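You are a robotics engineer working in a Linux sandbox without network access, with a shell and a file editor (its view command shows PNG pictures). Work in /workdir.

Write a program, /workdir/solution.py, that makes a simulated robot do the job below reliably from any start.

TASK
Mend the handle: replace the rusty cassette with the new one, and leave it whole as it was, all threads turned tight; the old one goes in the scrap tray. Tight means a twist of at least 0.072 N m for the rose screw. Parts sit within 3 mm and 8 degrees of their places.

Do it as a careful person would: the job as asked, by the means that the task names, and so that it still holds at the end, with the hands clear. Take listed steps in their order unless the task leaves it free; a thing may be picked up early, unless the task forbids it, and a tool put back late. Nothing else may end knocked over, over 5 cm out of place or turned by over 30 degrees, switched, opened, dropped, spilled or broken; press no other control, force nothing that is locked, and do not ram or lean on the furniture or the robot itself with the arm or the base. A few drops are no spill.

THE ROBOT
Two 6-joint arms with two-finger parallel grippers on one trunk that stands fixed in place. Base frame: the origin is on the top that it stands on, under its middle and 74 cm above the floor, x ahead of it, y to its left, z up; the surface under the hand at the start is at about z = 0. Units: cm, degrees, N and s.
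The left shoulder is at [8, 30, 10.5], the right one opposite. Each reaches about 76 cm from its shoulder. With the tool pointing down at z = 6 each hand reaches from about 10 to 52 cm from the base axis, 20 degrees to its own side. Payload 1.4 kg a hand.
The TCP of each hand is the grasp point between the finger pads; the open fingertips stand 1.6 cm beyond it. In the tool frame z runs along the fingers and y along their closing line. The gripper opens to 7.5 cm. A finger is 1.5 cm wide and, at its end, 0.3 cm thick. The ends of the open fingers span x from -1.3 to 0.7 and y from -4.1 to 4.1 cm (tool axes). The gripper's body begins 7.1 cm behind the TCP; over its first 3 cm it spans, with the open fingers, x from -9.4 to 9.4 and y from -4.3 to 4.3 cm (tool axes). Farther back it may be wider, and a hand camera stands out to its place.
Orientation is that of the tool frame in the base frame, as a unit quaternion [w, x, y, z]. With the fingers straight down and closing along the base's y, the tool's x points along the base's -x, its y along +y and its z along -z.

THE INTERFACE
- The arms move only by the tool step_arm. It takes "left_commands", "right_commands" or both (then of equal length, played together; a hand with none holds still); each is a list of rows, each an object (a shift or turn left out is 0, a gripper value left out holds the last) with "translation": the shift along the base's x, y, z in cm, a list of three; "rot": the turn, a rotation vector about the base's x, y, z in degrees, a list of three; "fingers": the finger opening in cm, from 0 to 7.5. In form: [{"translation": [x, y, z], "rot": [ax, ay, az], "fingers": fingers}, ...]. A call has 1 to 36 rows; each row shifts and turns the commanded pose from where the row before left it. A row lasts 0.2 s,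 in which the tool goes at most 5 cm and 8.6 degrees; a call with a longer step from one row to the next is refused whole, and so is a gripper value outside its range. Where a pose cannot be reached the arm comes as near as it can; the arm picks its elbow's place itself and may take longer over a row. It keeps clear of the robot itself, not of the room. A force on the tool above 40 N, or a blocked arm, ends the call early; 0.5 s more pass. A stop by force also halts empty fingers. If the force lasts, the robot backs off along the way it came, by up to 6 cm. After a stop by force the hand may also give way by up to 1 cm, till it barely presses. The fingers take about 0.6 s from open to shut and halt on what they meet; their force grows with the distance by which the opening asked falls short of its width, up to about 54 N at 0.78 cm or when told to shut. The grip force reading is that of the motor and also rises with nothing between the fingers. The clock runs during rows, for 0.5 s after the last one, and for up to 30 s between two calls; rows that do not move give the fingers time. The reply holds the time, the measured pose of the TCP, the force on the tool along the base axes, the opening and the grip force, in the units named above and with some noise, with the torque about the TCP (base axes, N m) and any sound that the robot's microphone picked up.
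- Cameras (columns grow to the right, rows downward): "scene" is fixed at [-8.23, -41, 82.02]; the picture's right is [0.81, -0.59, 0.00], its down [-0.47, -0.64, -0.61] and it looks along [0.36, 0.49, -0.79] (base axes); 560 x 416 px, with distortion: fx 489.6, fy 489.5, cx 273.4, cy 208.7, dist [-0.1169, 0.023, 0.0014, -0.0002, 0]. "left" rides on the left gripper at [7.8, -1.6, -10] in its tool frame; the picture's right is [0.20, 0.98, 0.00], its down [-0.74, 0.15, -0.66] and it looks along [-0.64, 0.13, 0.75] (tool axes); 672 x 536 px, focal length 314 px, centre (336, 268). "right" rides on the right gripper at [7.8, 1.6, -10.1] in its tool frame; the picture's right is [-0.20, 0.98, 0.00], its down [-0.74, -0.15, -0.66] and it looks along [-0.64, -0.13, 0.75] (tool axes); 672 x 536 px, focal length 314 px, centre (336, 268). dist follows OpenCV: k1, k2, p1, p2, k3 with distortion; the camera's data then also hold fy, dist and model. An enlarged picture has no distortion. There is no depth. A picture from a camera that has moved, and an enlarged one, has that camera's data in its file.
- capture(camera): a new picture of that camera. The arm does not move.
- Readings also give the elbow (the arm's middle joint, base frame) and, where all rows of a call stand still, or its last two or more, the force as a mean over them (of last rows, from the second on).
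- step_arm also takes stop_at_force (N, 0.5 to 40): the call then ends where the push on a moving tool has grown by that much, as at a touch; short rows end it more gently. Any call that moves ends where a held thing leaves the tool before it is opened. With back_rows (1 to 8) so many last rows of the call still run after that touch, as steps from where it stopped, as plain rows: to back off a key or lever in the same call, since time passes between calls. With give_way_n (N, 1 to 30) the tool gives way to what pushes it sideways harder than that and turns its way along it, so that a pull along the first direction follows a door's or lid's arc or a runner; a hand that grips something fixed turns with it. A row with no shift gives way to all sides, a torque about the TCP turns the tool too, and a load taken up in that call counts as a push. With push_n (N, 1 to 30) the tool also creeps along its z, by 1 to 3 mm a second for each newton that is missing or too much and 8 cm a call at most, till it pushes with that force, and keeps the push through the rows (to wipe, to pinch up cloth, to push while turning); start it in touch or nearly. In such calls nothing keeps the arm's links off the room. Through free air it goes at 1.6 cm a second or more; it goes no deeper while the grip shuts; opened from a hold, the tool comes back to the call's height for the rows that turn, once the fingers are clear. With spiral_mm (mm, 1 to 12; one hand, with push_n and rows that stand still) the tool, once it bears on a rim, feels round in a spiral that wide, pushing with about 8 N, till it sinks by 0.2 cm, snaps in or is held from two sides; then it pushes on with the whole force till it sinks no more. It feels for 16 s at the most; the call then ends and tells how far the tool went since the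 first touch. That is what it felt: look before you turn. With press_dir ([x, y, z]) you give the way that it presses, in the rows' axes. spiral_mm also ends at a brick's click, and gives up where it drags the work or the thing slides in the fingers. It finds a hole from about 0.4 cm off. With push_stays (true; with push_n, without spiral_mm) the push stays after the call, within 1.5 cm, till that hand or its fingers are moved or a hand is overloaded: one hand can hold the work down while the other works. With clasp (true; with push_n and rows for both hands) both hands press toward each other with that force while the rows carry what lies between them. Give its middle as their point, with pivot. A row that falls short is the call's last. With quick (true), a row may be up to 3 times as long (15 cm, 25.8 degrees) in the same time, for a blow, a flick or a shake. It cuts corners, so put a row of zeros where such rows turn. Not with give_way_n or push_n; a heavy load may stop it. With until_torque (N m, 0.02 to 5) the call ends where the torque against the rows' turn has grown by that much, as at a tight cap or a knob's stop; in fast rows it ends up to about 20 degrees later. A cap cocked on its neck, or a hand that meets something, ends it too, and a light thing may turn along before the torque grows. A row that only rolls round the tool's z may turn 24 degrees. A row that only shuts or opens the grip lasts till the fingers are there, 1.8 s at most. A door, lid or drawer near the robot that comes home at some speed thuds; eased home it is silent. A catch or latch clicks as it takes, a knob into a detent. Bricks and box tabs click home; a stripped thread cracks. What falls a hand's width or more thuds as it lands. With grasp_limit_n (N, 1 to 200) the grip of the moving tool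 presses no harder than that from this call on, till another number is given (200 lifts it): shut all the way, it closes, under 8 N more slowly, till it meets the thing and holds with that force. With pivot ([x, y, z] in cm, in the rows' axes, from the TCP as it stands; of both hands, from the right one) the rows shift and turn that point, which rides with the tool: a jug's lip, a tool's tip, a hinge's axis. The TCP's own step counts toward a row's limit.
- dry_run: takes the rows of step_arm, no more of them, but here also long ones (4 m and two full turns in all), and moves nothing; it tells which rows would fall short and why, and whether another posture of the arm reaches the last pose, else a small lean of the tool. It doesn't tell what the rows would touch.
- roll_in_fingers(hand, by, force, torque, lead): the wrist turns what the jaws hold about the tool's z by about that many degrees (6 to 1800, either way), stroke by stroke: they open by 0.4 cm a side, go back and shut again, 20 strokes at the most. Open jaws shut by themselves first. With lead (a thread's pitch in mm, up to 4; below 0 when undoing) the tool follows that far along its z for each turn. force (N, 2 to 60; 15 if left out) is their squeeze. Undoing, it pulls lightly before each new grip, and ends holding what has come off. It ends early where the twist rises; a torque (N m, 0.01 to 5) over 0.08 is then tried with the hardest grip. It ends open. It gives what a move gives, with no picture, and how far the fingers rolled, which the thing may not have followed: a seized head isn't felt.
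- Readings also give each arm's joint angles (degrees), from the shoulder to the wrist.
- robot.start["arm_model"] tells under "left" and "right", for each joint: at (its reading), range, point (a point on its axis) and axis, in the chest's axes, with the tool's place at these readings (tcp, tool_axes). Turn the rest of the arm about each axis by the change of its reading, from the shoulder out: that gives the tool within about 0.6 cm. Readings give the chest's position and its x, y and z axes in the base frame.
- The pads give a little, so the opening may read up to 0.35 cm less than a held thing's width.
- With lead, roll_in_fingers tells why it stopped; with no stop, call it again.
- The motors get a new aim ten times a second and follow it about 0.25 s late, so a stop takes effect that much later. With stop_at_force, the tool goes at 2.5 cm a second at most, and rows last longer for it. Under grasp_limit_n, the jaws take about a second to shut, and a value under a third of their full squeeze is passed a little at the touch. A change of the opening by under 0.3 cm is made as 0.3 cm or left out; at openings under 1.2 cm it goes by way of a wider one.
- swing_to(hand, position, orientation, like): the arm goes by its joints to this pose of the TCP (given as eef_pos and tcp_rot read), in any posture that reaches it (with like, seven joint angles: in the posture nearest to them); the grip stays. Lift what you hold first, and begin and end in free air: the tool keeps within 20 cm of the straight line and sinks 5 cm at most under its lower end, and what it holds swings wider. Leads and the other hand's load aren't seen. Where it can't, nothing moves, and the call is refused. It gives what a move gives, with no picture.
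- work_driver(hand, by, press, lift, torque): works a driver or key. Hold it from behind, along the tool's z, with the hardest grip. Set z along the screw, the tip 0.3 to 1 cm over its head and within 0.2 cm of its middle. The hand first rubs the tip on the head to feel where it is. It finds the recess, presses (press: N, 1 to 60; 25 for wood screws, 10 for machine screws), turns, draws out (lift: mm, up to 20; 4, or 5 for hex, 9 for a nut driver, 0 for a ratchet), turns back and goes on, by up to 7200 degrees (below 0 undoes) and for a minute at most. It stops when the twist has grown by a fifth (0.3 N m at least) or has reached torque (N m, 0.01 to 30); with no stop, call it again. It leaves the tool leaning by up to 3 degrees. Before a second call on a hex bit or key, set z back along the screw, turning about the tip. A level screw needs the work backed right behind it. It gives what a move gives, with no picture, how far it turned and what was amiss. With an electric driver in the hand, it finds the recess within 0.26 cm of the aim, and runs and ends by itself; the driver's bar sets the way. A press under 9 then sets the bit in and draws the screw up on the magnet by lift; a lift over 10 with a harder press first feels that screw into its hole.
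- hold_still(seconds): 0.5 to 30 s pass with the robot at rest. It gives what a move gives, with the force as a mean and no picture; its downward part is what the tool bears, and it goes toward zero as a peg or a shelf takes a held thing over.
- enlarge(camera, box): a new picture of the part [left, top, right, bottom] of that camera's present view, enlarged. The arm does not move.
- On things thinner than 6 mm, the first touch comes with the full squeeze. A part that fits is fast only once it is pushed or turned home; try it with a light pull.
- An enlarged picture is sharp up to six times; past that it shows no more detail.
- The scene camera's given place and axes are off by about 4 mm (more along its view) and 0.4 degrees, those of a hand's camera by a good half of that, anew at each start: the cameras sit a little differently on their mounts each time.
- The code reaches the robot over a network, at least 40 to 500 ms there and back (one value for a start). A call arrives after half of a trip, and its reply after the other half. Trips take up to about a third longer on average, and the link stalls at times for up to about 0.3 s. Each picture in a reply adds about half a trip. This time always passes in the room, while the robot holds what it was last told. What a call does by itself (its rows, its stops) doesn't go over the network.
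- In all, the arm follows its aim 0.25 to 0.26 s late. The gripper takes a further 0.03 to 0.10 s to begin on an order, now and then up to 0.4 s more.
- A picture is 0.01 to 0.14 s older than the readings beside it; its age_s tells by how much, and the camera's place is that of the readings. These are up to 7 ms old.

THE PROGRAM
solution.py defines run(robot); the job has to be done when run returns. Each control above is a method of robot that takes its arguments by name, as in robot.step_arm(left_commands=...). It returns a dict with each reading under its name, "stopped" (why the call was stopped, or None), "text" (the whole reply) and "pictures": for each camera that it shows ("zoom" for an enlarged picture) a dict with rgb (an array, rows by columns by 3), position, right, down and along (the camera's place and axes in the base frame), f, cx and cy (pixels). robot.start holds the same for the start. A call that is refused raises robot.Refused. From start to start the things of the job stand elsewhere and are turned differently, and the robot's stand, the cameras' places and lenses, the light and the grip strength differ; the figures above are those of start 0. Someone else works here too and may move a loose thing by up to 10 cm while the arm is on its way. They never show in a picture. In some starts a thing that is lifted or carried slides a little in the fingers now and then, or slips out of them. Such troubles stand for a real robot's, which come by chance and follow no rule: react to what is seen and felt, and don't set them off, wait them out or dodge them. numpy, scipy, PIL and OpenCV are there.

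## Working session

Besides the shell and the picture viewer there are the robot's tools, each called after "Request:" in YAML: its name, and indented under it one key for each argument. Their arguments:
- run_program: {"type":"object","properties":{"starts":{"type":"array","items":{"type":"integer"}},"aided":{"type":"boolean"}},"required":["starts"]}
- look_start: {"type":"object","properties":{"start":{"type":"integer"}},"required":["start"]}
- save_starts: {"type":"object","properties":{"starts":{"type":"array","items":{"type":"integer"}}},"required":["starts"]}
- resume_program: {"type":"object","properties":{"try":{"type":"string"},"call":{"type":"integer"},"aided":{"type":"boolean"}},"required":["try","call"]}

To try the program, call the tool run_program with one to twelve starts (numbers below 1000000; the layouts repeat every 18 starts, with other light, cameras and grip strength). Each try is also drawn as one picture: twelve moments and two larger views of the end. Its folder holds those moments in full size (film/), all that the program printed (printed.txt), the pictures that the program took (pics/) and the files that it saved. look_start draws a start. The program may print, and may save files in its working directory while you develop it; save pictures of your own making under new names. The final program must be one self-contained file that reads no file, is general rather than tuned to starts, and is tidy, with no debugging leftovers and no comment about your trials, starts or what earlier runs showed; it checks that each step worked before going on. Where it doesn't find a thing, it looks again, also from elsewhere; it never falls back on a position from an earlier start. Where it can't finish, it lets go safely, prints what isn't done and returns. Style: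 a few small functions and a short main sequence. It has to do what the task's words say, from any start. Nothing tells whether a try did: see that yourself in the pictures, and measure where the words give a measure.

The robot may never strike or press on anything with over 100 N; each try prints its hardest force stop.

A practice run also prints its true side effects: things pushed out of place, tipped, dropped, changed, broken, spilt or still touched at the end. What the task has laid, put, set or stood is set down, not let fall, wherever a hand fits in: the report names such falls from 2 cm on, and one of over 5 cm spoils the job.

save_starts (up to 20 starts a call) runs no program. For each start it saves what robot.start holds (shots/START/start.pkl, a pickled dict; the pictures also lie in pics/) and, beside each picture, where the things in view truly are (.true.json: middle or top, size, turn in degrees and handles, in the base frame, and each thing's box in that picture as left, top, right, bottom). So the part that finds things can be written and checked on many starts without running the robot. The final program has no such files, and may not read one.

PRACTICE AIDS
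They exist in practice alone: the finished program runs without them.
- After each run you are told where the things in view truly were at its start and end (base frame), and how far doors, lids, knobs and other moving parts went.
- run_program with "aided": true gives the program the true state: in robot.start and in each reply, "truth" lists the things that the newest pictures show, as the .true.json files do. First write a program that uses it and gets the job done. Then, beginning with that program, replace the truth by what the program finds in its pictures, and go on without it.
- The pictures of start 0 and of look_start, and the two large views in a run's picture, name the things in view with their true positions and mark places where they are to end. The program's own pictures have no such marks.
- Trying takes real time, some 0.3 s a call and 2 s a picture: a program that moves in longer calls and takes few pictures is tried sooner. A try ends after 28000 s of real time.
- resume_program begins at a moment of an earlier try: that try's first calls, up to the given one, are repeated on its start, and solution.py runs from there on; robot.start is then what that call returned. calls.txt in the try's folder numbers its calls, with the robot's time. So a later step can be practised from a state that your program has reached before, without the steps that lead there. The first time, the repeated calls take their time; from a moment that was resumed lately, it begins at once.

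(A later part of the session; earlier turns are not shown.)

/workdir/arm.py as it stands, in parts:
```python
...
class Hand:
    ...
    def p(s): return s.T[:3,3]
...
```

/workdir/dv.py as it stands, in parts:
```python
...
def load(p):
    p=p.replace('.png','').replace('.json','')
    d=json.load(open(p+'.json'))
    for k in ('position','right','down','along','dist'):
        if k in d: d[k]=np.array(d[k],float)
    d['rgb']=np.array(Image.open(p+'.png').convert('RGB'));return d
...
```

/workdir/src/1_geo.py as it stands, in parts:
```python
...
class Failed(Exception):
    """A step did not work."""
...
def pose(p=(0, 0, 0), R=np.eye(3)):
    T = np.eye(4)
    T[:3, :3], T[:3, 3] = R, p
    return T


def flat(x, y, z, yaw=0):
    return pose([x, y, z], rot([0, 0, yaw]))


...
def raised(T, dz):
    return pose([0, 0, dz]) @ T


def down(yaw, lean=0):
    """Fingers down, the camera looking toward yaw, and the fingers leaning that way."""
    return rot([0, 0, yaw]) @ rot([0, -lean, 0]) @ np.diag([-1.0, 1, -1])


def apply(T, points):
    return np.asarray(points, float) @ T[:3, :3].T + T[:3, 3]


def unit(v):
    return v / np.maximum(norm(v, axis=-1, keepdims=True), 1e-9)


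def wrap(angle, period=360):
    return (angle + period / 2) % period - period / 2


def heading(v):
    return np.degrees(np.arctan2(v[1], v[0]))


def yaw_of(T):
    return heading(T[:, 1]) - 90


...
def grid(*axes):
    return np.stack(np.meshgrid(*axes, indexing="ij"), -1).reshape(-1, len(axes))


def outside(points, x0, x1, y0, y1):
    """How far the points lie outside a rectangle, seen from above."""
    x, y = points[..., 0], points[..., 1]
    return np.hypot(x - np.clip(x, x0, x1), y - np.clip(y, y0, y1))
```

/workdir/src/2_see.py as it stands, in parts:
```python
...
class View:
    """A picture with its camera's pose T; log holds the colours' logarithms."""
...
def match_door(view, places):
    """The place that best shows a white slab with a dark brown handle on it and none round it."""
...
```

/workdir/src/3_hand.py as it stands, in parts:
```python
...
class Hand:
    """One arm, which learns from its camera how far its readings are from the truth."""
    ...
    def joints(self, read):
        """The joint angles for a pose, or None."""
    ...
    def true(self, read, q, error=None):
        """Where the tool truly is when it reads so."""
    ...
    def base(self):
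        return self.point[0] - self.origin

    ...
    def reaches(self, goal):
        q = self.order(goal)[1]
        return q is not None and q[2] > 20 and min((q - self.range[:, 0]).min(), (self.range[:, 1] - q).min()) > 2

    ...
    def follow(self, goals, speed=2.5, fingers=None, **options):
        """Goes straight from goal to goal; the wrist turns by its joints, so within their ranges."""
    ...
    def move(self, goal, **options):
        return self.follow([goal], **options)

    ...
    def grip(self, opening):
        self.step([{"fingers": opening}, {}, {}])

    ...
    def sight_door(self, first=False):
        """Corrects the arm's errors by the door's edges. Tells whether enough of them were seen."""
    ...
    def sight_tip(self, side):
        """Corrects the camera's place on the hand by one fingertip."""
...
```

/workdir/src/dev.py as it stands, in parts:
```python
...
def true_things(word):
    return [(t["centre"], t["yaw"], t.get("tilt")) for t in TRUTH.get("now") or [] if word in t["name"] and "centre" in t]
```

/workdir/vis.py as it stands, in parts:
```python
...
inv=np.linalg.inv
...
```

```bash
cd /workdir && cat src/3_hand.py src/dev.py off.py mont.py dv.py
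```

```text
# ---------------------------------------------------------------- the arms

JOINTS = [0, 1, 3, 4, 5, 6]
# How far the readings may be off: joints, camera mount, base, sag and wrist, which last, and the
# play of the tool's pose, which changes with the posture.
DOUBT = np.r_[1, .7, 1.2, 3, 3, 4, [.17] * 3, [.2] * 3, 1, 1, .7, .5, [.3] * 3, [.06] * 3, [.2] * 3]
MOUNT, PLAY = slice(6, 12), slice(19, 25)


class Hand:
    """One arm, which learns from its camera how far its readings are from the truth."""

    def __init__(self, robot, side):
        self.robot, self.side = robot, side
        model, chest = robot.start["arm_model"][side], np.array(robot.start["chest position"])
        self.axis, self.point, self.zero, self.range = (
            np.array(model[key])[JOINTS] for key in ("axis", "point", "at", "range"))
        self.point = self.point + chest
        axes = Rotation.from_matrix(np.transpose(model["tool_axes"])).as_matrix()
        self.rest = pose(model["tcp"] + chest, axes)
        self.origin = np.zeros(3)
        self.error, self.cov, self.learnt_at = np.zeros(len(DOUBT)), np.diag(DOUBT ** 2), np.zeros(6)
        self.heard = ""
        self.take(robot.start)
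        self.aim = self.read
        self.wide = self.view(robot.start["pictures"][side])

    def take(self, reply):
        w, x, y, z = reply[self.side + "_tcp_rot"]
        self.read = pose(reply[self.side + "_eef_pos"], Rotation.from_quat([x, y, z, w]).as_matrix())
        self.q = np.array(reply[self.side + "_joint angles"])[JOINTS]
        self.width = reply[self.side + "_grip_width"]
        self.force = np.array(reply.get(self.side + "_mean force", reply[self.side + "_force"]))
        self.twist = reply[self.side + "_moment"][2]
        self.heard += str(reply.get("heard", ""))
        self.reply = reply  #DEV

    def chain(self, q):
        """The tool's pose at these joint angles, and each joint's axis and place."""
        T, axes, points = np.eye(4), [], []
        for axis, point, turn in zip(self.axis, self.point, q - self.zero):
            axes.append(T[:3, :3] @ axis)
            points.append(apply(T, point))
            T = T @ about(point, axis * turn)
        return T @ self.rest, np.array(axes), np.array(points)

    def joints(self, read):
        """The joint angles for a pose, or None."""
        q, azimuth = self.zero.copy(), heading(read[:3, 3] - self.point[0])
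        q[0], q[5] = azimuth * self.axis[0, 2], wrap(yaw_of(read) - azimuth) * self.axis[5, 2]
        for _ in range(12):
            T, axes, points = self.chain(q)
            miss = np.r_[read[:3, 3] - T[:3, 3], rotvec(read[:3, :3] @ T[:3, :3].T)]
            if abs(miss).max() < .01:
                return q
            J = np.r_[np.radians(np.cross(axes, T[:3, 3] - points)).T, axes.T]
            step = np.linalg.solve(J.T @ J + 1e-6 * np.eye(6), J.T @ miss)
            q = q + step * min(1, 25 / abs(step).max())
        return None

    def fading(self, q):
        keep = np.ones(len(DOUBT))
        keep[PLAY] = np.exp(-norm((q - self.learnt_at) * [1, 1, 1, 1, 1, .2]) / 15)
        return keep

    def true(self, read, q, error=None):
        """Where the tool truly is when it reads so."""
        e = self.error * self.fading(q) if error is None else error
        _, axes, points = self.chain(q)
        turns = e[:6].copy()
        turns[1] += e[15] * (norm(points[3, :2] - points[0, :2]) / 35 - 1)
        T = pose(e[12:15] - self.origin)
        for axis, point, turn in zip(axes, points, turns):
            T = T @ about(point, axis * turn)
        T = T @ pose(e[16:19] @ [axes[4], np.cross(axes[5], axes[4]), axes[5]]) @ read
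        return pose(T[:3, 3] + e[19:22], rot(e[22:25]) @ T[:3, :3])

    @property
    def tool(self):
        return self.true(self.read, self.q)

    @property
    def base(self):
        return self.point[0] - self.origin

    def order(self, goal):
        """The reading at which the tool truly is at the goal, and its joint angles or None."""
        read, q = pose(self.origin) @ goal, self.q
        for _ in range(2):
            read = read @ inv(self.true(read, q)) @ goal
            q = self.joints(read)
            if q is None:
                return read, None
        return read @ inv(self.true(read, q)) @ goal, q

    def reaches(self, goal):
        q = self.order(goal)[1]
        return q is not None and q[2] > 20 and min((q - self.range[:, 0]).min(), (self.range[:, 1] - q).min()) > 2

    # ---- moving

    def step(self, rows, **options):
        """Plays rows while the other hand holds its pose. Tells whether they ran to the end."""
        for i in range(0, len(rows), 36):
            commands = {side + "_commands": [{}] * len(rows[i:i + 36]) for side in ("left", "right")}
            commands[self.side + "_commands"] = rows[i:i + 36]
            reply = self.robot.step_arm(**commands, **options)
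            self.take(reply)
            if reply["stopped"]:
                print("   stop:", reply["stopped"][:110], self.tool[:3, 3])  #DEV
                self.aim = self.read
                return False
        return True

    def follow(self, goals, speed=2.5, fingers=None, **options):
        """Goes straight from goal to goal; the wrist turns by its joints, so within their ranges."""
        rows, last, last_q = [], self.aim, self.q
        for goal in goals:
            read, q = self.order(goal)
            if q is None:
                raise Failed(f"the {self.side} hand cannot reach {goal[:3, 3].round(1)}")
            start, swing = last[:3, 3], abs(q - last_q) @ [1, 0, 0, 0, 1, 1] + abs((q - last_q)[1:4].sum())
            count = int(max(norm(read[:3, 3] - start) / speed, swing / 8)) + 1
            for t in np.arange(1, count + 1) / count:
                R = self.chain(last_q + t * (q - last_q))[0][:3, :3] if swing > 16 else rot(
                    rotvec(read[:3, :3] @ last[:3, :3].T) / (1 + count * (1 - t))) @ last[:3, :3]
                now = pose(start + t * (read[:3, 3] - start), R)
                rows += rows_between(last, now)
                last = now
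            last_q = q
        if fingers is not None:
            rows[0]["fingers"] = fingers
        self.aim = last
        return self.step(rows + [{}], **options)

    def move(self, goal, **options):
        return self.follow([goal], **options)

    def settle(self, goal, within=.07):
        """In free air: takes out what the soft joints have left of the way to the goal."""
        read = self.order(goal)[0]
        rows = rows_between(self.aim, read)
        self.aim = read
        if norm(rows[0]["translation"]) > .03 or norm(rows[0]["rot"]) > .2:
            self.step(rows + [{}])
        for gain in (.9, .7, .6):
            shift, turn = read[:3, 3] - self.read[:3, 3], rotvec(read[:3, :3] @ self.read[:3, :3].T)
            if norm(shift) < within and norm(turn) < .7:
                break
            self.step(rows_between(pose(), nudge(gain * np.r_[shift, turn])) + [{}])

    def grip(self, opening):
        self.step([{"fingers": opening}, {}, {}])

    # ---- seeing

    def view(self, picture):
        view = View(picture)
        view.mount = inv(self.read) @ view.T
        view.T = self.camera(view)
        return view

    def camera(self, view):
        return self.tool @ view.mount @ nudge(self.error[MOUNT])

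    def look(self):
        self.wide = self.view(self.robot.capture(camera=self.side)["pictures"][self.side])
        return self.wide

    def zoom(self, point, span):
        """An enlarged picture of span cm round a point."""
        self.wide.T = self.camera(self.wide)
        size = self.wide.size
        half = size / 2 * np.clip(span * self.wide.scale(point) / size[1], 1 / 6, .9)
        middle = np.clip(self.wide.project(point), half, size - half)
        box = [int(round(edge)) for edge in np.r_[middle - half, middle + half]]
        return self.view(self.robot.enlarge(camera=self.side, box=box)["pictures"]["zoom"])

    def learn(self, view, misfit):
        """Kalman update of the arm's errors by misfit(tool, camera), unless that is implausible."""
        keep = self.fading(self.q)
        root = np.linalg.cholesky(self.cov * np.outer(keep, keep) + np.diag(DOUBT ** 2 * (1 - keep ** 2) + 1e-10))

        def residuals(z):
            error = self.error * keep + root @ z
            tool = self.true(self.read, self.q, error)
            return np.r_[misfit(tool, tool @ view.mount @ nudge(error[MOUNT])), z]

        fit = least_squares(residuals, np.zeros(len(DOUBT)), method="lm", ftol=1e-3)
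        self.cost = fit.cost  #DEV
        if fit.cost > 14:
            return False
        self.error, self.learnt_at = self.error * keep + root @ fit.x, self.q
        self.cov = root @ inv(fit.jac.T @ fit.jac) @ root.T
        view.T = self.camera(view)
        return True

    def sight_door(self, first=False):
        """Corrects the arm's errors by the door's edges. Tells whether enough of them were seen."""
        view = self.look()
        before = self.tool  #DEV
        if first:
            view.T = inv(match_door(view, grid(np.arange(-5, 5, .5), np.arange(-5, 5, .5), [-8, -4, 0, 4, 8]))) @ view.T
        edges = door_edges(view, 24 if first else 10)
        for kept in [edges] + [edges[:i] + edges[i + 1:] for i in range(len(edges))]:
            if len(kept) >= (3 if first else 2) and self.learn(view, lambda _, camera: edge_misfit(camera, kept)):
                print("   door", self.side, len(kept), "of", len(edges), round(self.cost, 1), self.tool[:3, 3] - before[:3, 3], rotvec(self.tool[:3, :3] @ before[:3, :3].T))  #DEV
                return True
        print("   door NOT SEEN", self.side, len(edges)); dump("nodoor", self, view)  #DEV
        return False

    def sight_tip(self, side):
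        """Corrects the camera's place on the hand by one fingertip."""
        corner = np.array([.57, side * (self.width / 2 + .15), TIP])
        view = self.zoom(apply(self.tool, corner), 0)
        pixel = fingertip(view)
        dump("tip", self, view)  #DEV
        return pixel is not None and self.learn(
            view, lambda tool, camera: (view.project(apply(tool, corner), camera) - pixel) / 2.5)


def rows_between(a, b):
    shift, turn = b[:3, 3] - a[:3, 3], rotvec(b[:3, :3] @ a[:3, :3].T)
    count = int(max(norm(shift) / 4.5, norm(turn) / 8.4)) + 1
    return [{"translation": (shift / count).tolist(), "rot": (turn / count).tolist()} for _ in range(count)]


import pickle, copy, time
np.set_printoptions(precision=2, suppress=True, linewidth=200)
DUMPS = [0]
TRUTH = {}
def dump(name, hand, view, **more):
    DUMPS[0] += 1
    v = dict(view.__dict__); v["log"] = cv2.imencode(".png", np.rint(np.exp(view.log) - 8).clip(0, 255).astype(np.uint8))[1]
    v = {k: x for k, x in v.items() if k in ("T", "f", "centre", "size", "log", "mount")}
    pickle.dump(dict(view=v, tool=hand.tool, side=hand.side, width=hand.width, origin=hand.origin, error=hand.error, truth=TRUTH.get("now"), **more), open(f"d{DUMPS[0]:03d}_{name}.pkl", "wb"))
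class Spy:
    def __init__(s, robot): s.r = robot; s.start = robot.start; s.Refused = robot.Refused; s.n = 0; TRUTH["start"] = robot.start.get("truth")
    def __getattr__(s, name):
        def call(**k):
            r = getattr(s.r, name)(**k); s.n += 1
            if "truth" in r and r.get("pictures"): TRUTH["now"] = r["truth"]
            if r.get("heard"): print("   HEARD", r["heard"], "at", r.get("time_s"))
            if "time_s" in r: TRUTH["t"] = r["time_s"]
            TRUTH["n"] = s.n
            return r
        return call
def true_things(word):
    return [(t["centre"], t["yaw"], t.get("tilt")) for t in TRUTH.get("now") or [] if word in t["name"] and "centre" in t]
"""offline helpers: from off import *"""
import glob,os,sys,json
exec(''.join(open(f).read() for f in sorted(glob.glob('/workdir/src/[1-4]_*.py')))+open('/workdir/src/dev.py').read())
from PIL import Image
def dump(*a,**k): pass
def ld(f):
    d=pickle.load(open(f,'rb')); v=View.__new__(View); v.__dict__.update(d['view']); v.rgb=cv2.imdecode(v.log,1); v.log=np.log(v.rgb.astype(np.float32)+8); d['view']=v; return d
def sheet(ims,cols,out='/workdir/tmp/a.png',sc=1):
    ims=[cv2.resize(np.ascontiguousarray(i),None,fx=sc,fy=sc,interpolation=cv2.INTER_AREA) for i in ims]
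    h=max(i.shape[0] for i in ims);w=max(i.shape[1] for i in ims);M=np.zeros((h*((len(ims)+cols-1)//cols),w*cols,3),np.uint8)
    for k,i in enumerate(ims): M[h*(k//cols):h*(k//cols)+i.shape[0],w*(k%cols):w*(k%cols)+i.shape[1]]=i
    Image.fromarray(M).save(out)
def rgb(v,gamma=1): return (255*((np.exp(v.log)-8).clip(0,255)/255)**gamma).astype(np.uint8)
def dots(im,uv,c=(255,0,255),r=1):
    for q in np.reshape(uv,(-1,2)): cv2.circle(im,tuple(int(x) for x in np.rint(q)),r,c,-1)
    return im
def label(im,t): cv2.putText(im,str(t),(5,28),0,.9,(0,255,0),2); return im
import sys
from PIL import Image, ImageDraw
# usage: mont.py out cols scale files...
out,cols,sc=sys.argv[1],int(sys.argv[2]),float(sys.argv[3])
fs=sys.argv[4:]
ims=[Image.open(f).convert('RGB') for f in fs]
ims=[i.resize((int(i.width*sc),int(i.height*sc)),Image.LANCZOS) for i in ims]
w=max(i.width for i in ims);h=max(i.height for i in ims)
M=Image.new('RGB',(w*cols,h*((len(ims)+cols-1)//cols)))
for k,i in enumerate(ims):
    ImageDraw.Draw(i).text((3,3),'/'.join(fs[k].split('/')[-3::2]),fill=(255,0,255))
    M.paste(i,(w*(k%cols),h*(k//cols)))
M.save(out)
import json,numpy as np,cv2
from PIL import Image
from scipy.spatial.transform import Rotation as Rot
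np.set_printoptions(precision=2,suppress=True,linewidth=160)
def load(p):
    p=p.replace('.png','').replace('.json','')
    d=json.load(open(p+'.json'))
    for k in ('position','right','down','along','dist'):
        if k in d: d[k]=np.array(d[k],float)
    d['rgb']=np.array(Image.open(p+'.png').convert('RGB'));return d
def RC(p): return np.array([p['right'],p['down'],p['along']]).T
def hit(p,uv,z):
    d=RC(p)@[(uv[0]-p['cx'])/p['f'],(uv[1]-p['cy'])/p['f'],1]
    return p['position']+d*(z-p['position'][2])/d[2]
```

View /workdir/start0/pics/000_scene.png

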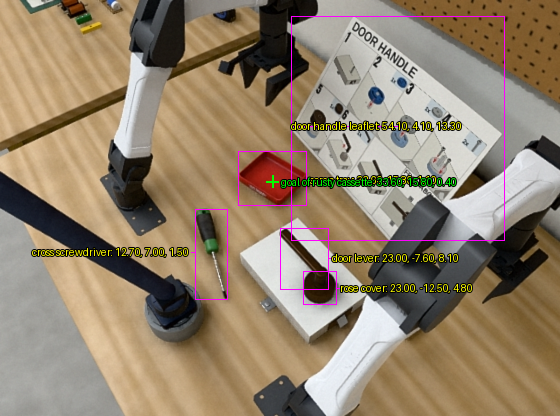

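```bash
cd /workdir && ls shots/0 shots/0/pics runs runs/013* runs/013*/pics | head -120; cat shots/0/pics/*scene*.true.json | head -150
```

```text
runs:
002_start13
003_start13
004_start13
005_start0
005_start1
005_start14
005_start7
006_start9
007_start5
008_start5
009_start5
010_start5
011_start5
012_start5
013_start5

runs/013_start5:
a.pkl
calls.txt
film
film.png
pics
printed.txt
solution.py

runs/013_start5/pics:
177_right.json
177_right.png
187_right.json
187_right.png
197_right.json
197_right.png
207_right.json
207_right.png
220_right.json
220_right.png
232_right.json
232_right.png
244_right.json
244_right.png
255_right.json
255_right.png
267_right.json
267_right.png
278_right.json
278_right.png
290_right.json
290_right.png
302_right.json
302_right.png

shots/0:
pics
start.pkl

shots/0/pics:
000_left.json
000_left.png
000_left.true.json
000_right.json
000_right.png
000_right.true.json
000_scene.json
000_scene.png
000_scene.true.json
{"time_s": 0.0, "things": [{"name": "rose cover", "centre": [23.0, -12.5, 4.8], "size": [5.7, 5.4, 2.6], "yaw": -90.0, "tilt": 0, "foot_top_z": [3.5, 6.1], "box": [303, 271, 336, 304]}, {"name": "door lever", "centre": [23.0, -7.6, 8.1], "size": [12.1, 2.2, 4.0], "yaw": -90.0, "tilt": 0, "foot_top_z": [6.1, 10.1], "box": [280, 228, 328, 289]}, {"name": "handle scrap", "top": [33.6, 15.8, 0.4], "size": [11.4, 9.4], "yaw": -76.0}, {"name": "scrap tray", "centre": [33.6, 15.8, 1.1], "size": [12.0, 10.0, 2.2], "yaw": -76.0, "tilt": 0, "foot_top_z": [0.0, 2.2], "box": [238, 151, 306, 205]}, {"name": "door handle leaflet", "centre": [54.1, 4.1, 13.3], "size": [42.0, 19.3, 26.5], "yaw": -96.0, "tilt": 0, "foot_top_z": [0.0, 26.5], "box": [291, 16, 504, 240]}, {"name": "cross screwdriver", "centre": [12.7, 7.0, 1.5], "size": [20.4, 3.4, 3.1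], "yaw": -109.0, "tilt": 0, "foot_top_z": [0.0, 3.1], "handles": [[14.5, 12.4, 1.5]], "box": [195, 209, 227, 299]}]}
```

```bash
cd /workdir && ls runs/011_start5/pics runs/012_start5/pics runs/009*/film | head -80; python3 - <<'E'
import json,glob
for s in range(18):
    T={}
    for f in glob.glob(f'shots/{s}/pics/*.true.json'):
        for t in json.load(open(f))['things']:
            if 'centre' in t: T[t['name']]=t
    g=lambda n:(T[n]['centre'][:2],T[n]['yaw']) if n in T else None
    print(s,'door',g('rose cover')[0],'new',g('new cassette'),'tray',g('scrap tray'),'drv',g('cross screwdriver'),'leaf',g('door handle leaflet'))
E
```

```text
runs/011_start5/pics:
174_right.json
174_right.png
176_zoom.json
176_zoom.png
183_zoom.json
183_zoom.png
184_right.json
184_right.png
188_right.json
188_right.png
189_zoom.json
189_zoom.png
190_scene.json
190_scene.png

runs/012_start5/pics:
175_right.json
175_right.png
178_right.json
178_right.png
179_zoom.json
179_zoom.png
184_right.json
184_right.png
188_right.json
188_right.png
192_right.json
192_right.png
196_right.json
196_right.png
200_right.json
200_right.png
204_right.json
204_right.png
207_right.json
207_right.png
208_zoom.json
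208_zoom.png
210_right.json
210_right.png
214_right.json
214_right.png
216_right.json
216_right.png
218_right.json
218_right.png
220_right.json
220_right.png
221_zoom.json
221_zoom.png
226_right.json
226_right.png
228_right.json
228_right.png
230_right.json
230_right.png
232_right.json
232_right.png
235_zoom.json
235_zoom.png
236_right.json
236_right.png
238_zoom.json
238_zoom.png
0 door [23.0, -12.5] new None tray ([33.6, 15.8], -76.0) drv ([12.7, 7.0], -109.0) leaf ([54.1, 4.1], -96.0)
1 door [28.0, -2.5] new ([22.5, -20.5], 69.0) tray ([38.5, 27.8], -76.0) drv ([19.6, 22.6], -113.0) leaf ([57.5, -4.6], -97.0)
2 door [33.0, -22.5] new ([36.4, -33.1], 167.0) tray ([49.9, 2.8], -82.0) drv ([32.1, 7.4], -118.0) leaf ([67.3, -19.7], -91.0)
3 door [23.0, -17.5] new ([31.5, -44.4], -88.0) tray ([31.2, 17.5], -98.0) drv ([11.0, 10.6], -94.0) leaf ([53.7, -8.4], -101.0)
4 door [28.0, -2.5] new ([13.8, -6.8], -51.0) tray ([36.3, 20.9], -111.0) drv ([21.3, 31.2], -109.0) leaf ([57.9, 0.4], -80.0)
5 door [33.0, -7.5] new ([19.7, -23.1], -162.0) tray ([46.1, 24.4], -105.0) drv None leaf ([65.0, -11.7], -97.0)
6 door [33.0, -7.5] new ([45.7, -30.2], 122.0) tray ([47.9, 10.0], -84.0) drv ([21.7, 20.5], -128.0) leaf ([68.7, -3.9], -92.0)
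7 door [33.0, -7.5] new ([17.6, -20.1], 5.0) tray ([45.1, 23.2], -109.0) drv ([18.9, 16.7], -115.0) leaf ([64.3, -7.8], -86.0)
8 door [28.0, -2.5] new ([29.6, -14.8], 86.0) tray ([40.9, 28.2], -97.0) drv ([20.7, 29.5], -122.0) leaf ([61.0, 2.5], -98.0)
9 door [33.0, -7.5] new ([31.0, -16.8], 157.0) tray ([41.6, 19.9], -116.0) drv ([26.9, 26.5], -66.0) leaf ([61.3, 6.0], -90.0)
10 door [33.0, -12.5] new ([16.9, -7.6], 165.0) tray ([43.0, 19.4], -69.0) drv ([26.5, 20.7], -103.0) leaf ([64.8, -12.9], -83.0)
11 door [28.0, -2.5] new ([18.8, -15.7], 123.0) tray ([36.3, 30.4], -90.0) drv ([20.8, 21.8], -56.0) leaf ([60.0, -3.4], -94.0)
12 door [23.0, -22.5] new ([32.7, -25.4], -123.0) tray ([33.5, 0.7], -90.0) drv ([15.1, 4.8], -84.0) leaf ([57.0, -5.0], -84.0)
13 door [33.0, -17.5] new ([19.1, -21.5], -31.0) tray ([41.1, 14.9], -70.0) drv ([25.4, 8.9], -102.0) leaf ([64.3, -5.1], -91.0)
14 door [33.0, -7.5] new ([28.7, -20.9], 159.0) tray ([45.5, 25.9], -67.0) drv ([31.9, 19.5], -93.0) leaf ([67.8, 1.9], -96.0)
15 door [28.0, -2.5] new ([33.9, -24.7], -72.0) tray ([41.0, 29.5], -63.0) drv ([21.2, 32.2], -122.0) leaf ([57.2, -4.7], -95.0)
16 door [33.0, 2.5] new ([38.4, -22.4], 113.0) tray ([49.2, 31.5], -104.0) drv ([20.4, 26.7], -63.0) leaf ([60.8, -1.0], -98.0)
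17 door [33.0, -17.5] new ([27.1, -38.9], 119.0) tray ([50.7, 11.6], -58.0) drv ([22.3, 1.5], -106.0) leaf ([61.9, -22.7], -106.0)ls: cannot access 'runs/009*/film': No such file or directory
```

```bash
cd /workdir && tail -30 runs/013_start5/printed.txt; tail -5 runs/013_start5/calls.txt; cat exp8.py | head -60
```

```text
11 305.9 err [-0.1  -0.15 -0.41] F [1.3 1.4 1.3] Mz 0.0 w 0.77 
12 310.8 err [-0.05 -0.15 -0.44] F [ 0.6 -1.1  0.4] Mz 0.04 w 0.77 
    TRUE rose screw [33.0, -5.7, 4.4] -125.0 0 [3.0, 5.9]
    TRUE rose screw [33.0, -9.3, 4.2] -87.0 0 [2.8, 5.7]
13 315.8 err [-0.04 -0.15 -0.38] F [1.2 0.2 0.5] Mz 0.08 w 0.77 
SAVED a 318.3
14 [0.04, 0.0, 0.03, 0.03, -0.04, 0.02, 0.01, 0.02] 0.77
    TRUE rose screw [33.0, -5.7, 4.4] -2.0 0 [2.9, 5.8]
    TRUE rose screw [33.0, -9.3, 4.2] -87.0 0 [2.8, 5.7]
15 [0.0, 0.01, 0.0, 0.03, 0.0, 0.03, 0.04, 0.03] 0.77
    TRUE rose screw [33.0, -5.7, 4.4] -117.0 0 [2.9, 5.8]
    TRUE rose screw [33.0, -9.3, 4.2] -87.0 0 [2.8, 5.7]
16 [0.02, -0.05, 0.0, 0.04, -0.03, 0.18, 0.14, 0.01] 0.77
    TRUE rose screw [33.0, -5.7, 4.3] 117.0 0 [2.9, 5.8]
    TRUE rose screw [33.0, -9.3, 4.2] -87.0 0 [2.8, 5.7]
17 [0.05, 0.03, 0.0, 0.03, 0.0, 0.01, 0.06, 0.0] 0.77
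    TRUE rose screw [33.0, -5.7, 4.3] 2.0 0 [2.9, 5.8]
    TRUE rose screw [33.0, -9.3, 4.2] -87.0 0 [2.8, 5.7]
18 [0.02, 0.04, 0.02, 0.01, 0.02, 0.01, 0.02, 0.01] 0.77
    TRUE rose screw [33.0, -5.7, 4.3] -110.0 0 [2.8, 5.7]
    TRUE rose screw [33.0, -9.3, 4.2] -87.0 0 [2.8, 5.7]
19 [-0.02, 0.05, 0.01, 0.01, 0.0, 0.06, 0.0, 0.0] 0.77
    TRUE rose screw [33.0, -5.7, 4.3] 131.0 0 [2.8, 5.7]
    TRUE rose screw [33.0, -9.3, 4.2] -87.0 0 [2.8, 5.7]
20 [0.02, 0.02, 0.05, 0.07, 0.09, 0.13, 0.1, 0.08] 0.77
    TRUE rose screw [33.0, -5.7, 4.2] 71.0 0 [2.8, 5.7]
    TRUE rose screw [33.0, -9.3, 4.2] -87.0 0 [2.8, 5.7]
21 [0.02, 0.1, 0.09, 0.13, 0.12, 0.14, 0.06, 0.21] 0.74
    TRUE rose screw [33.0, -5.7, 4.2] 47.0 0 [2.8, 5.7]
    TRUE rose screw [33.0, -9.3, 4.2] -87.0 0 [2.8, 5.7]
258 409.7 s step_arm
259 410.7 s step_arm
260 411.7 s step_arm
261 411.8 s capture
262 414.4 s step_arm
def run(robot):
    c=np.array([33,-7.5,0]); h=resume(robot,'010_start5/a.pkl'); s=c+[0,1.8,0]; az=h.azim(c)
    h.aim=h.read.copy(); t=0
    for i in range(30):
        z=max(7.05,7.4-.08*t/360)
        h.move(pose(s+[0,0,z],down(130)) ) if i==0 else None
        ax=h.read[:3,2]; 
        if i<14:
            r=h.step([{'fingers':0}]+[{'rot':(ax*20).tolist()}]*6+[{}]); brief(h,i)
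        else:
            h.grip(0); ms=[]
            for k in range(8):
                h.step([{'rot':(ax*15).tolist()},{}]); ms.append(h.r['right_moment'][2])
                if extra(h.r): print(k,extra(h.r))
            print(i,ms,h.w); h.tr('rose screw')
        t+=120
        h.step([{'fingers':1.25}]+[{'rot':(-ax*20).tolist()}]*6+[{'translation':[0,0,-.03 if t<1500 else 0]}])
        if i%4==0 and i<14: h.tr('rose screw')
        if i==13: h.save('a')
        if i==21: break
```

```bash
cd /workdir && python3 mont.py tmp/a.png 3 0.8 runs/011_start5/pics/176_zoom.png runs/011_start5/pics/188_right.png runs/012_start5/pics/208_zoom.png runs/012_start5/pics/221_zoom.png runs/012_start5/pics/235_zoom.png runs/012_start5/pics/236_right.png
```

```text
(no output)
```

View /workdir/tmp/a.png

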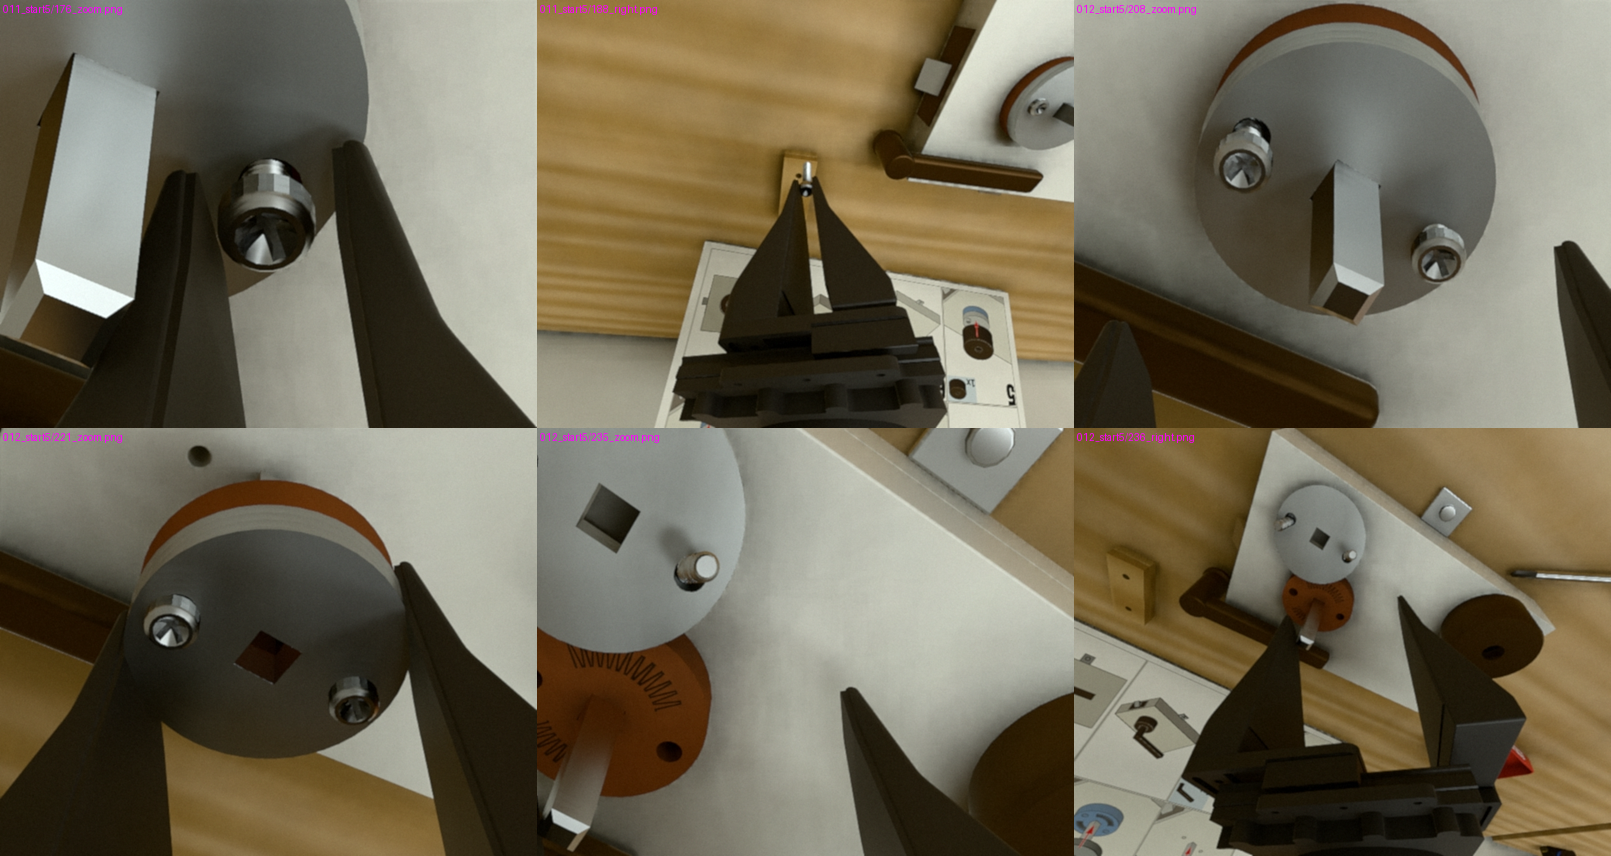

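```bash
cd /workdir && cat > src/4_job.py <<'E'
# ---------------------------------------------------------------- the things

@dataclass(eq=False)
class Part:
    """A round part. Its frame T lies at the middle of its underside, and has no yaw when it is mounted."""
    name: str
    radius: float
    height: float
    seat: float             # the height of its underside when mounted
    tip: float              # the fingertips' height over its underside when it is held
    period: int = 180       # it looks the same after this turn
    yaws: tuple = tuple(range(-180, 180, 15))   # from where it can be gripped
    bar: float = 0          # the length of its bar along y
    hold: float = 12        # the force that it may take to mount it or to pull it off
    T: np.ndarray = None

    def mounted(self):
        return [flat(0, 0, self.seat, yaw) for yaw in range(0, 360, self.period)]

    def solids(self):
        """As boxes with rounded corners: frame, x0, x1, y0, y1, radius, top."""
        top = self.T[2, 3] + self.height
        return [(self.T, 0, 0, 0, 0, self.radius, top), (self.T, 0, 0, 0, self.bar - .9, .9, top)]


# Table, door, latch, tabs, screw stand and spindle.
FIXED = [(np.eye(4), *solid) for solid in [
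    (0, 0, 0, 0, 200, 0), (-7, 7, -6, 15, 0, DOOR_TOP), (-1.5, 1.5, -7.6, -6, 0, 3), (-9.4, 9.4, 3, 6, 0, 1),
    (7.5, 14.5, -15.5, -12.5, .3, 1.9), (-.4, .4, -.4, .4, 0, SPINDLE_TOP)]]
FINGER = np.array([[x, thick * side, z] for x, thick, z in [
    (.6, .35, 1.6), (-.6, .35, 1.6), (.7, .6, 0), (-1.3, .5, .4), (1, 1.2, -1.5), (-2.5, 1, -1), (2, 2.5, -4),
    (-3, 2.5, -4)] for side in (0, 1)])
BODY = grid(np.linspace(-4.5, 9.4, 15), np.linspace(-4.3, 4.3, 9), [-7.1])
TRAVEL = 13.6               # at this height of the TCP, hand and load clear everything
PLAY_OPEN = 1.4             # the fingers come round a part with so much to spare


def hand_points(opening):
    finger = FINGER + [0, opening / 2, 0]
    return np.r_[finger, finger * [1, -1, 1], BODY]


def clear(points, solids, margin=.25):
    return not any(((outside(apply(inv(T), points), *box) < radius + margin) & (points[:, 2] < top + .05)).any()
                   for T, *box, radius, top in solids)


def on_spindle(T):
    return norm(T[:2, 3]) < .6


def way_out(T):
    """How far a part at T has to go straight up to be free."""
    return SPINDLE_TOP + .4 - T[2, 3] if on_spindle(T) else 3


def grasp(part, yaw, lean):
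    """The tool's pose in the part's frame."""
    return pose([0, 0, part.tip + .55 * np.sin(np.radians(lean))], down(yaw, lean)) @ pose([0, 0, -TIP])


def spots(places, z, yaws=range(0, 360, 30)):
    return [flat(x, y, z, yaw) for x, y in places for yaw in yaws]


# ---------------------------------------------------------------- the work

class Job:
    def __init__(self, robot):
        self.robot = robot
        self.hands = [Hand(robot, side) for side in ("left", "right")]
        self.hand, self.held = None, None
        self.lever = Part("lever", 1.1, 4, 6.1, 2, period=360, yaws=(-90, 90), bar=11, hold=45)
        self.cover = Part("cover", 2.8, 2.6, 3.5, .9, period=360, yaws=(-105, -90, -75, 75, 90, 105), hold=25)
        self.plate = Part("plate", 2.47, .8, 4.5, .3)
        self.rusty = Part("rusty cassette", 2.42, 1, 3.5, .25)
        self.new = Part("new cassette", 2.42, 1, 3.5, .25)
        self.parts = [self.lever, self.cover, self.plate, self.rusty, self.new]
        for part in self.parts[:4]:
            part.T = part.mounted()[0]
        self.tray = None

    # ---- hands

    def use(self, hand):
        if self.hand not in (None, hand):
            self.go_home()
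        self.hand = hand

    def go_home(self):
        hand = self.hand
        hand.follow([hand.hover(hand.tool), hand.true(hand.home, hand.joints(hand.home))], speed=3.5)
        self.hand = None

    def travel(self, goal, fingers=None):
        """Up, across and down to the goal, which is leant outward if the arm needs that."""
        hand = self.hand
        goals = [hand.within_reach(goal)]
        if norm(goal[:2, 3] - hand.tool[:2, 3]) > 1.5:
            goals = [hand.hover(hand.tool), hand.hover(goal)] + goals
        if not hand.follow(goals, fingers=fingers):
            raise Failed(f"the {hand.side} hand was stopped on its way")

    def survey(self):
        """Finds the door, and lets each hand learn its errors by it."""
        scene = View(self.robot.start["pictures"]["scene"])
        origin = match_door(scene, grid(np.arange(15, 45, .7), np.arange(-35, 25, .7), [0]))[:3, 3]
        print("door", origin, true_things("rose cover"))  #DEV
        for hand in self.hands:
            hand.origin = origin
            self.use(hand)
            towards = np.array([0, 4.5, 0]) - hand.base * [1, 1, 0]
            seen = 0
            for turn, short in ((0, 4), (45, 2), (-45, 2), (20, 8), (-20, 0), (0, 10)):
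                spot = hand.base * [1, 1, 0] + unit(towards) * min(norm(towards) - short, 44) + [0, 0, 15]
                hand.move(hand.within_reach(pose(spot, down(heading(towards) + turn, 8))), speed=3.5)
                if hand.sight_door(first=not seen):
                    seen += 1
                    if seen == 1:
                        hand.sight_tip(1), hand.sight_tip(-1)
                if seen == 3:
                    break
            if not seen:
                raise Failed(f"the {hand.side} hand does not see the door")

    # ---- planning

    def solids(self, but):
        pole = (pose(-self.hands[0].origin), 0, 0, 0, 0, 5.5, 99)
        tray = [] if self.tray is None else [(self.tray, *box, .1, 2.2) for box in (
            (-6, 6, 5, 5), (-6, 6, -5, -5), (6, 6, -5, 5), (-6, -6, -5, 5))]
        return FIXED + [pole] + tray + [s for p in self.parts if p is not but and p.T is not None for s in p.solids()]

    def usable(self, hand, part, T, G):
        """Whether the hand, with the grasp G, can take the part up from T or leave it there."""
        tool = T @ G
        return (clear(apply(tool, hand_points(2 * part.radius + PLAY_OPEN)), self.solids(part))
                and hand.reaches(tool) and hand.reaches(raised(tool, way_out(T))))

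    def plans(self, part, T, places):
        """The ways (hand, grasp, place) to take a part from T to one of the places, the easiest first."""
        def effort(hand, G, there):
            tool = there @ G
            out = tool[:2, 3] - hand.base[:2]
            return norm(out) / 2 + abs(wrap(yaw_of(tool) - heading(out))) / 15 + 99 * (norm(out) > 54)

        for lean in (0, 7, 14, 21):
            ways = [(hand, G) for hand in self.hands for G in (grasp(part, yaw, lean) for yaw in part.yaws)]
            ways = [(effort(hand, G, T) + effort(hand, G, place), hand, G, place) for hand, G in ways for place in places]
            usable = cache(lambda key: self.usable(*key.args))
            for cost, hand, G, place in sorted(ways, key=lambda way: way[0]):
                if cost < 99 and usable(Key(hand, part, T, G)) and self.usable(hand, part, place, G):
                    yield hand, G, place

    def plan(self, part, places):
        """The first leg of the part's way: straight to a place, or to the door's top for a new grip."""
        for way in self.plans(part, part.T, places):
            return way
        for way in self.plans(part, part.T, spots(HANDOVER, DOOR_TOP)):
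            if next(self.plans(part, way[2], places), None):
                return way
        raise Failed(f"no hand can take the {part.name} where it has to go")
E
```

```text
(no output)
```

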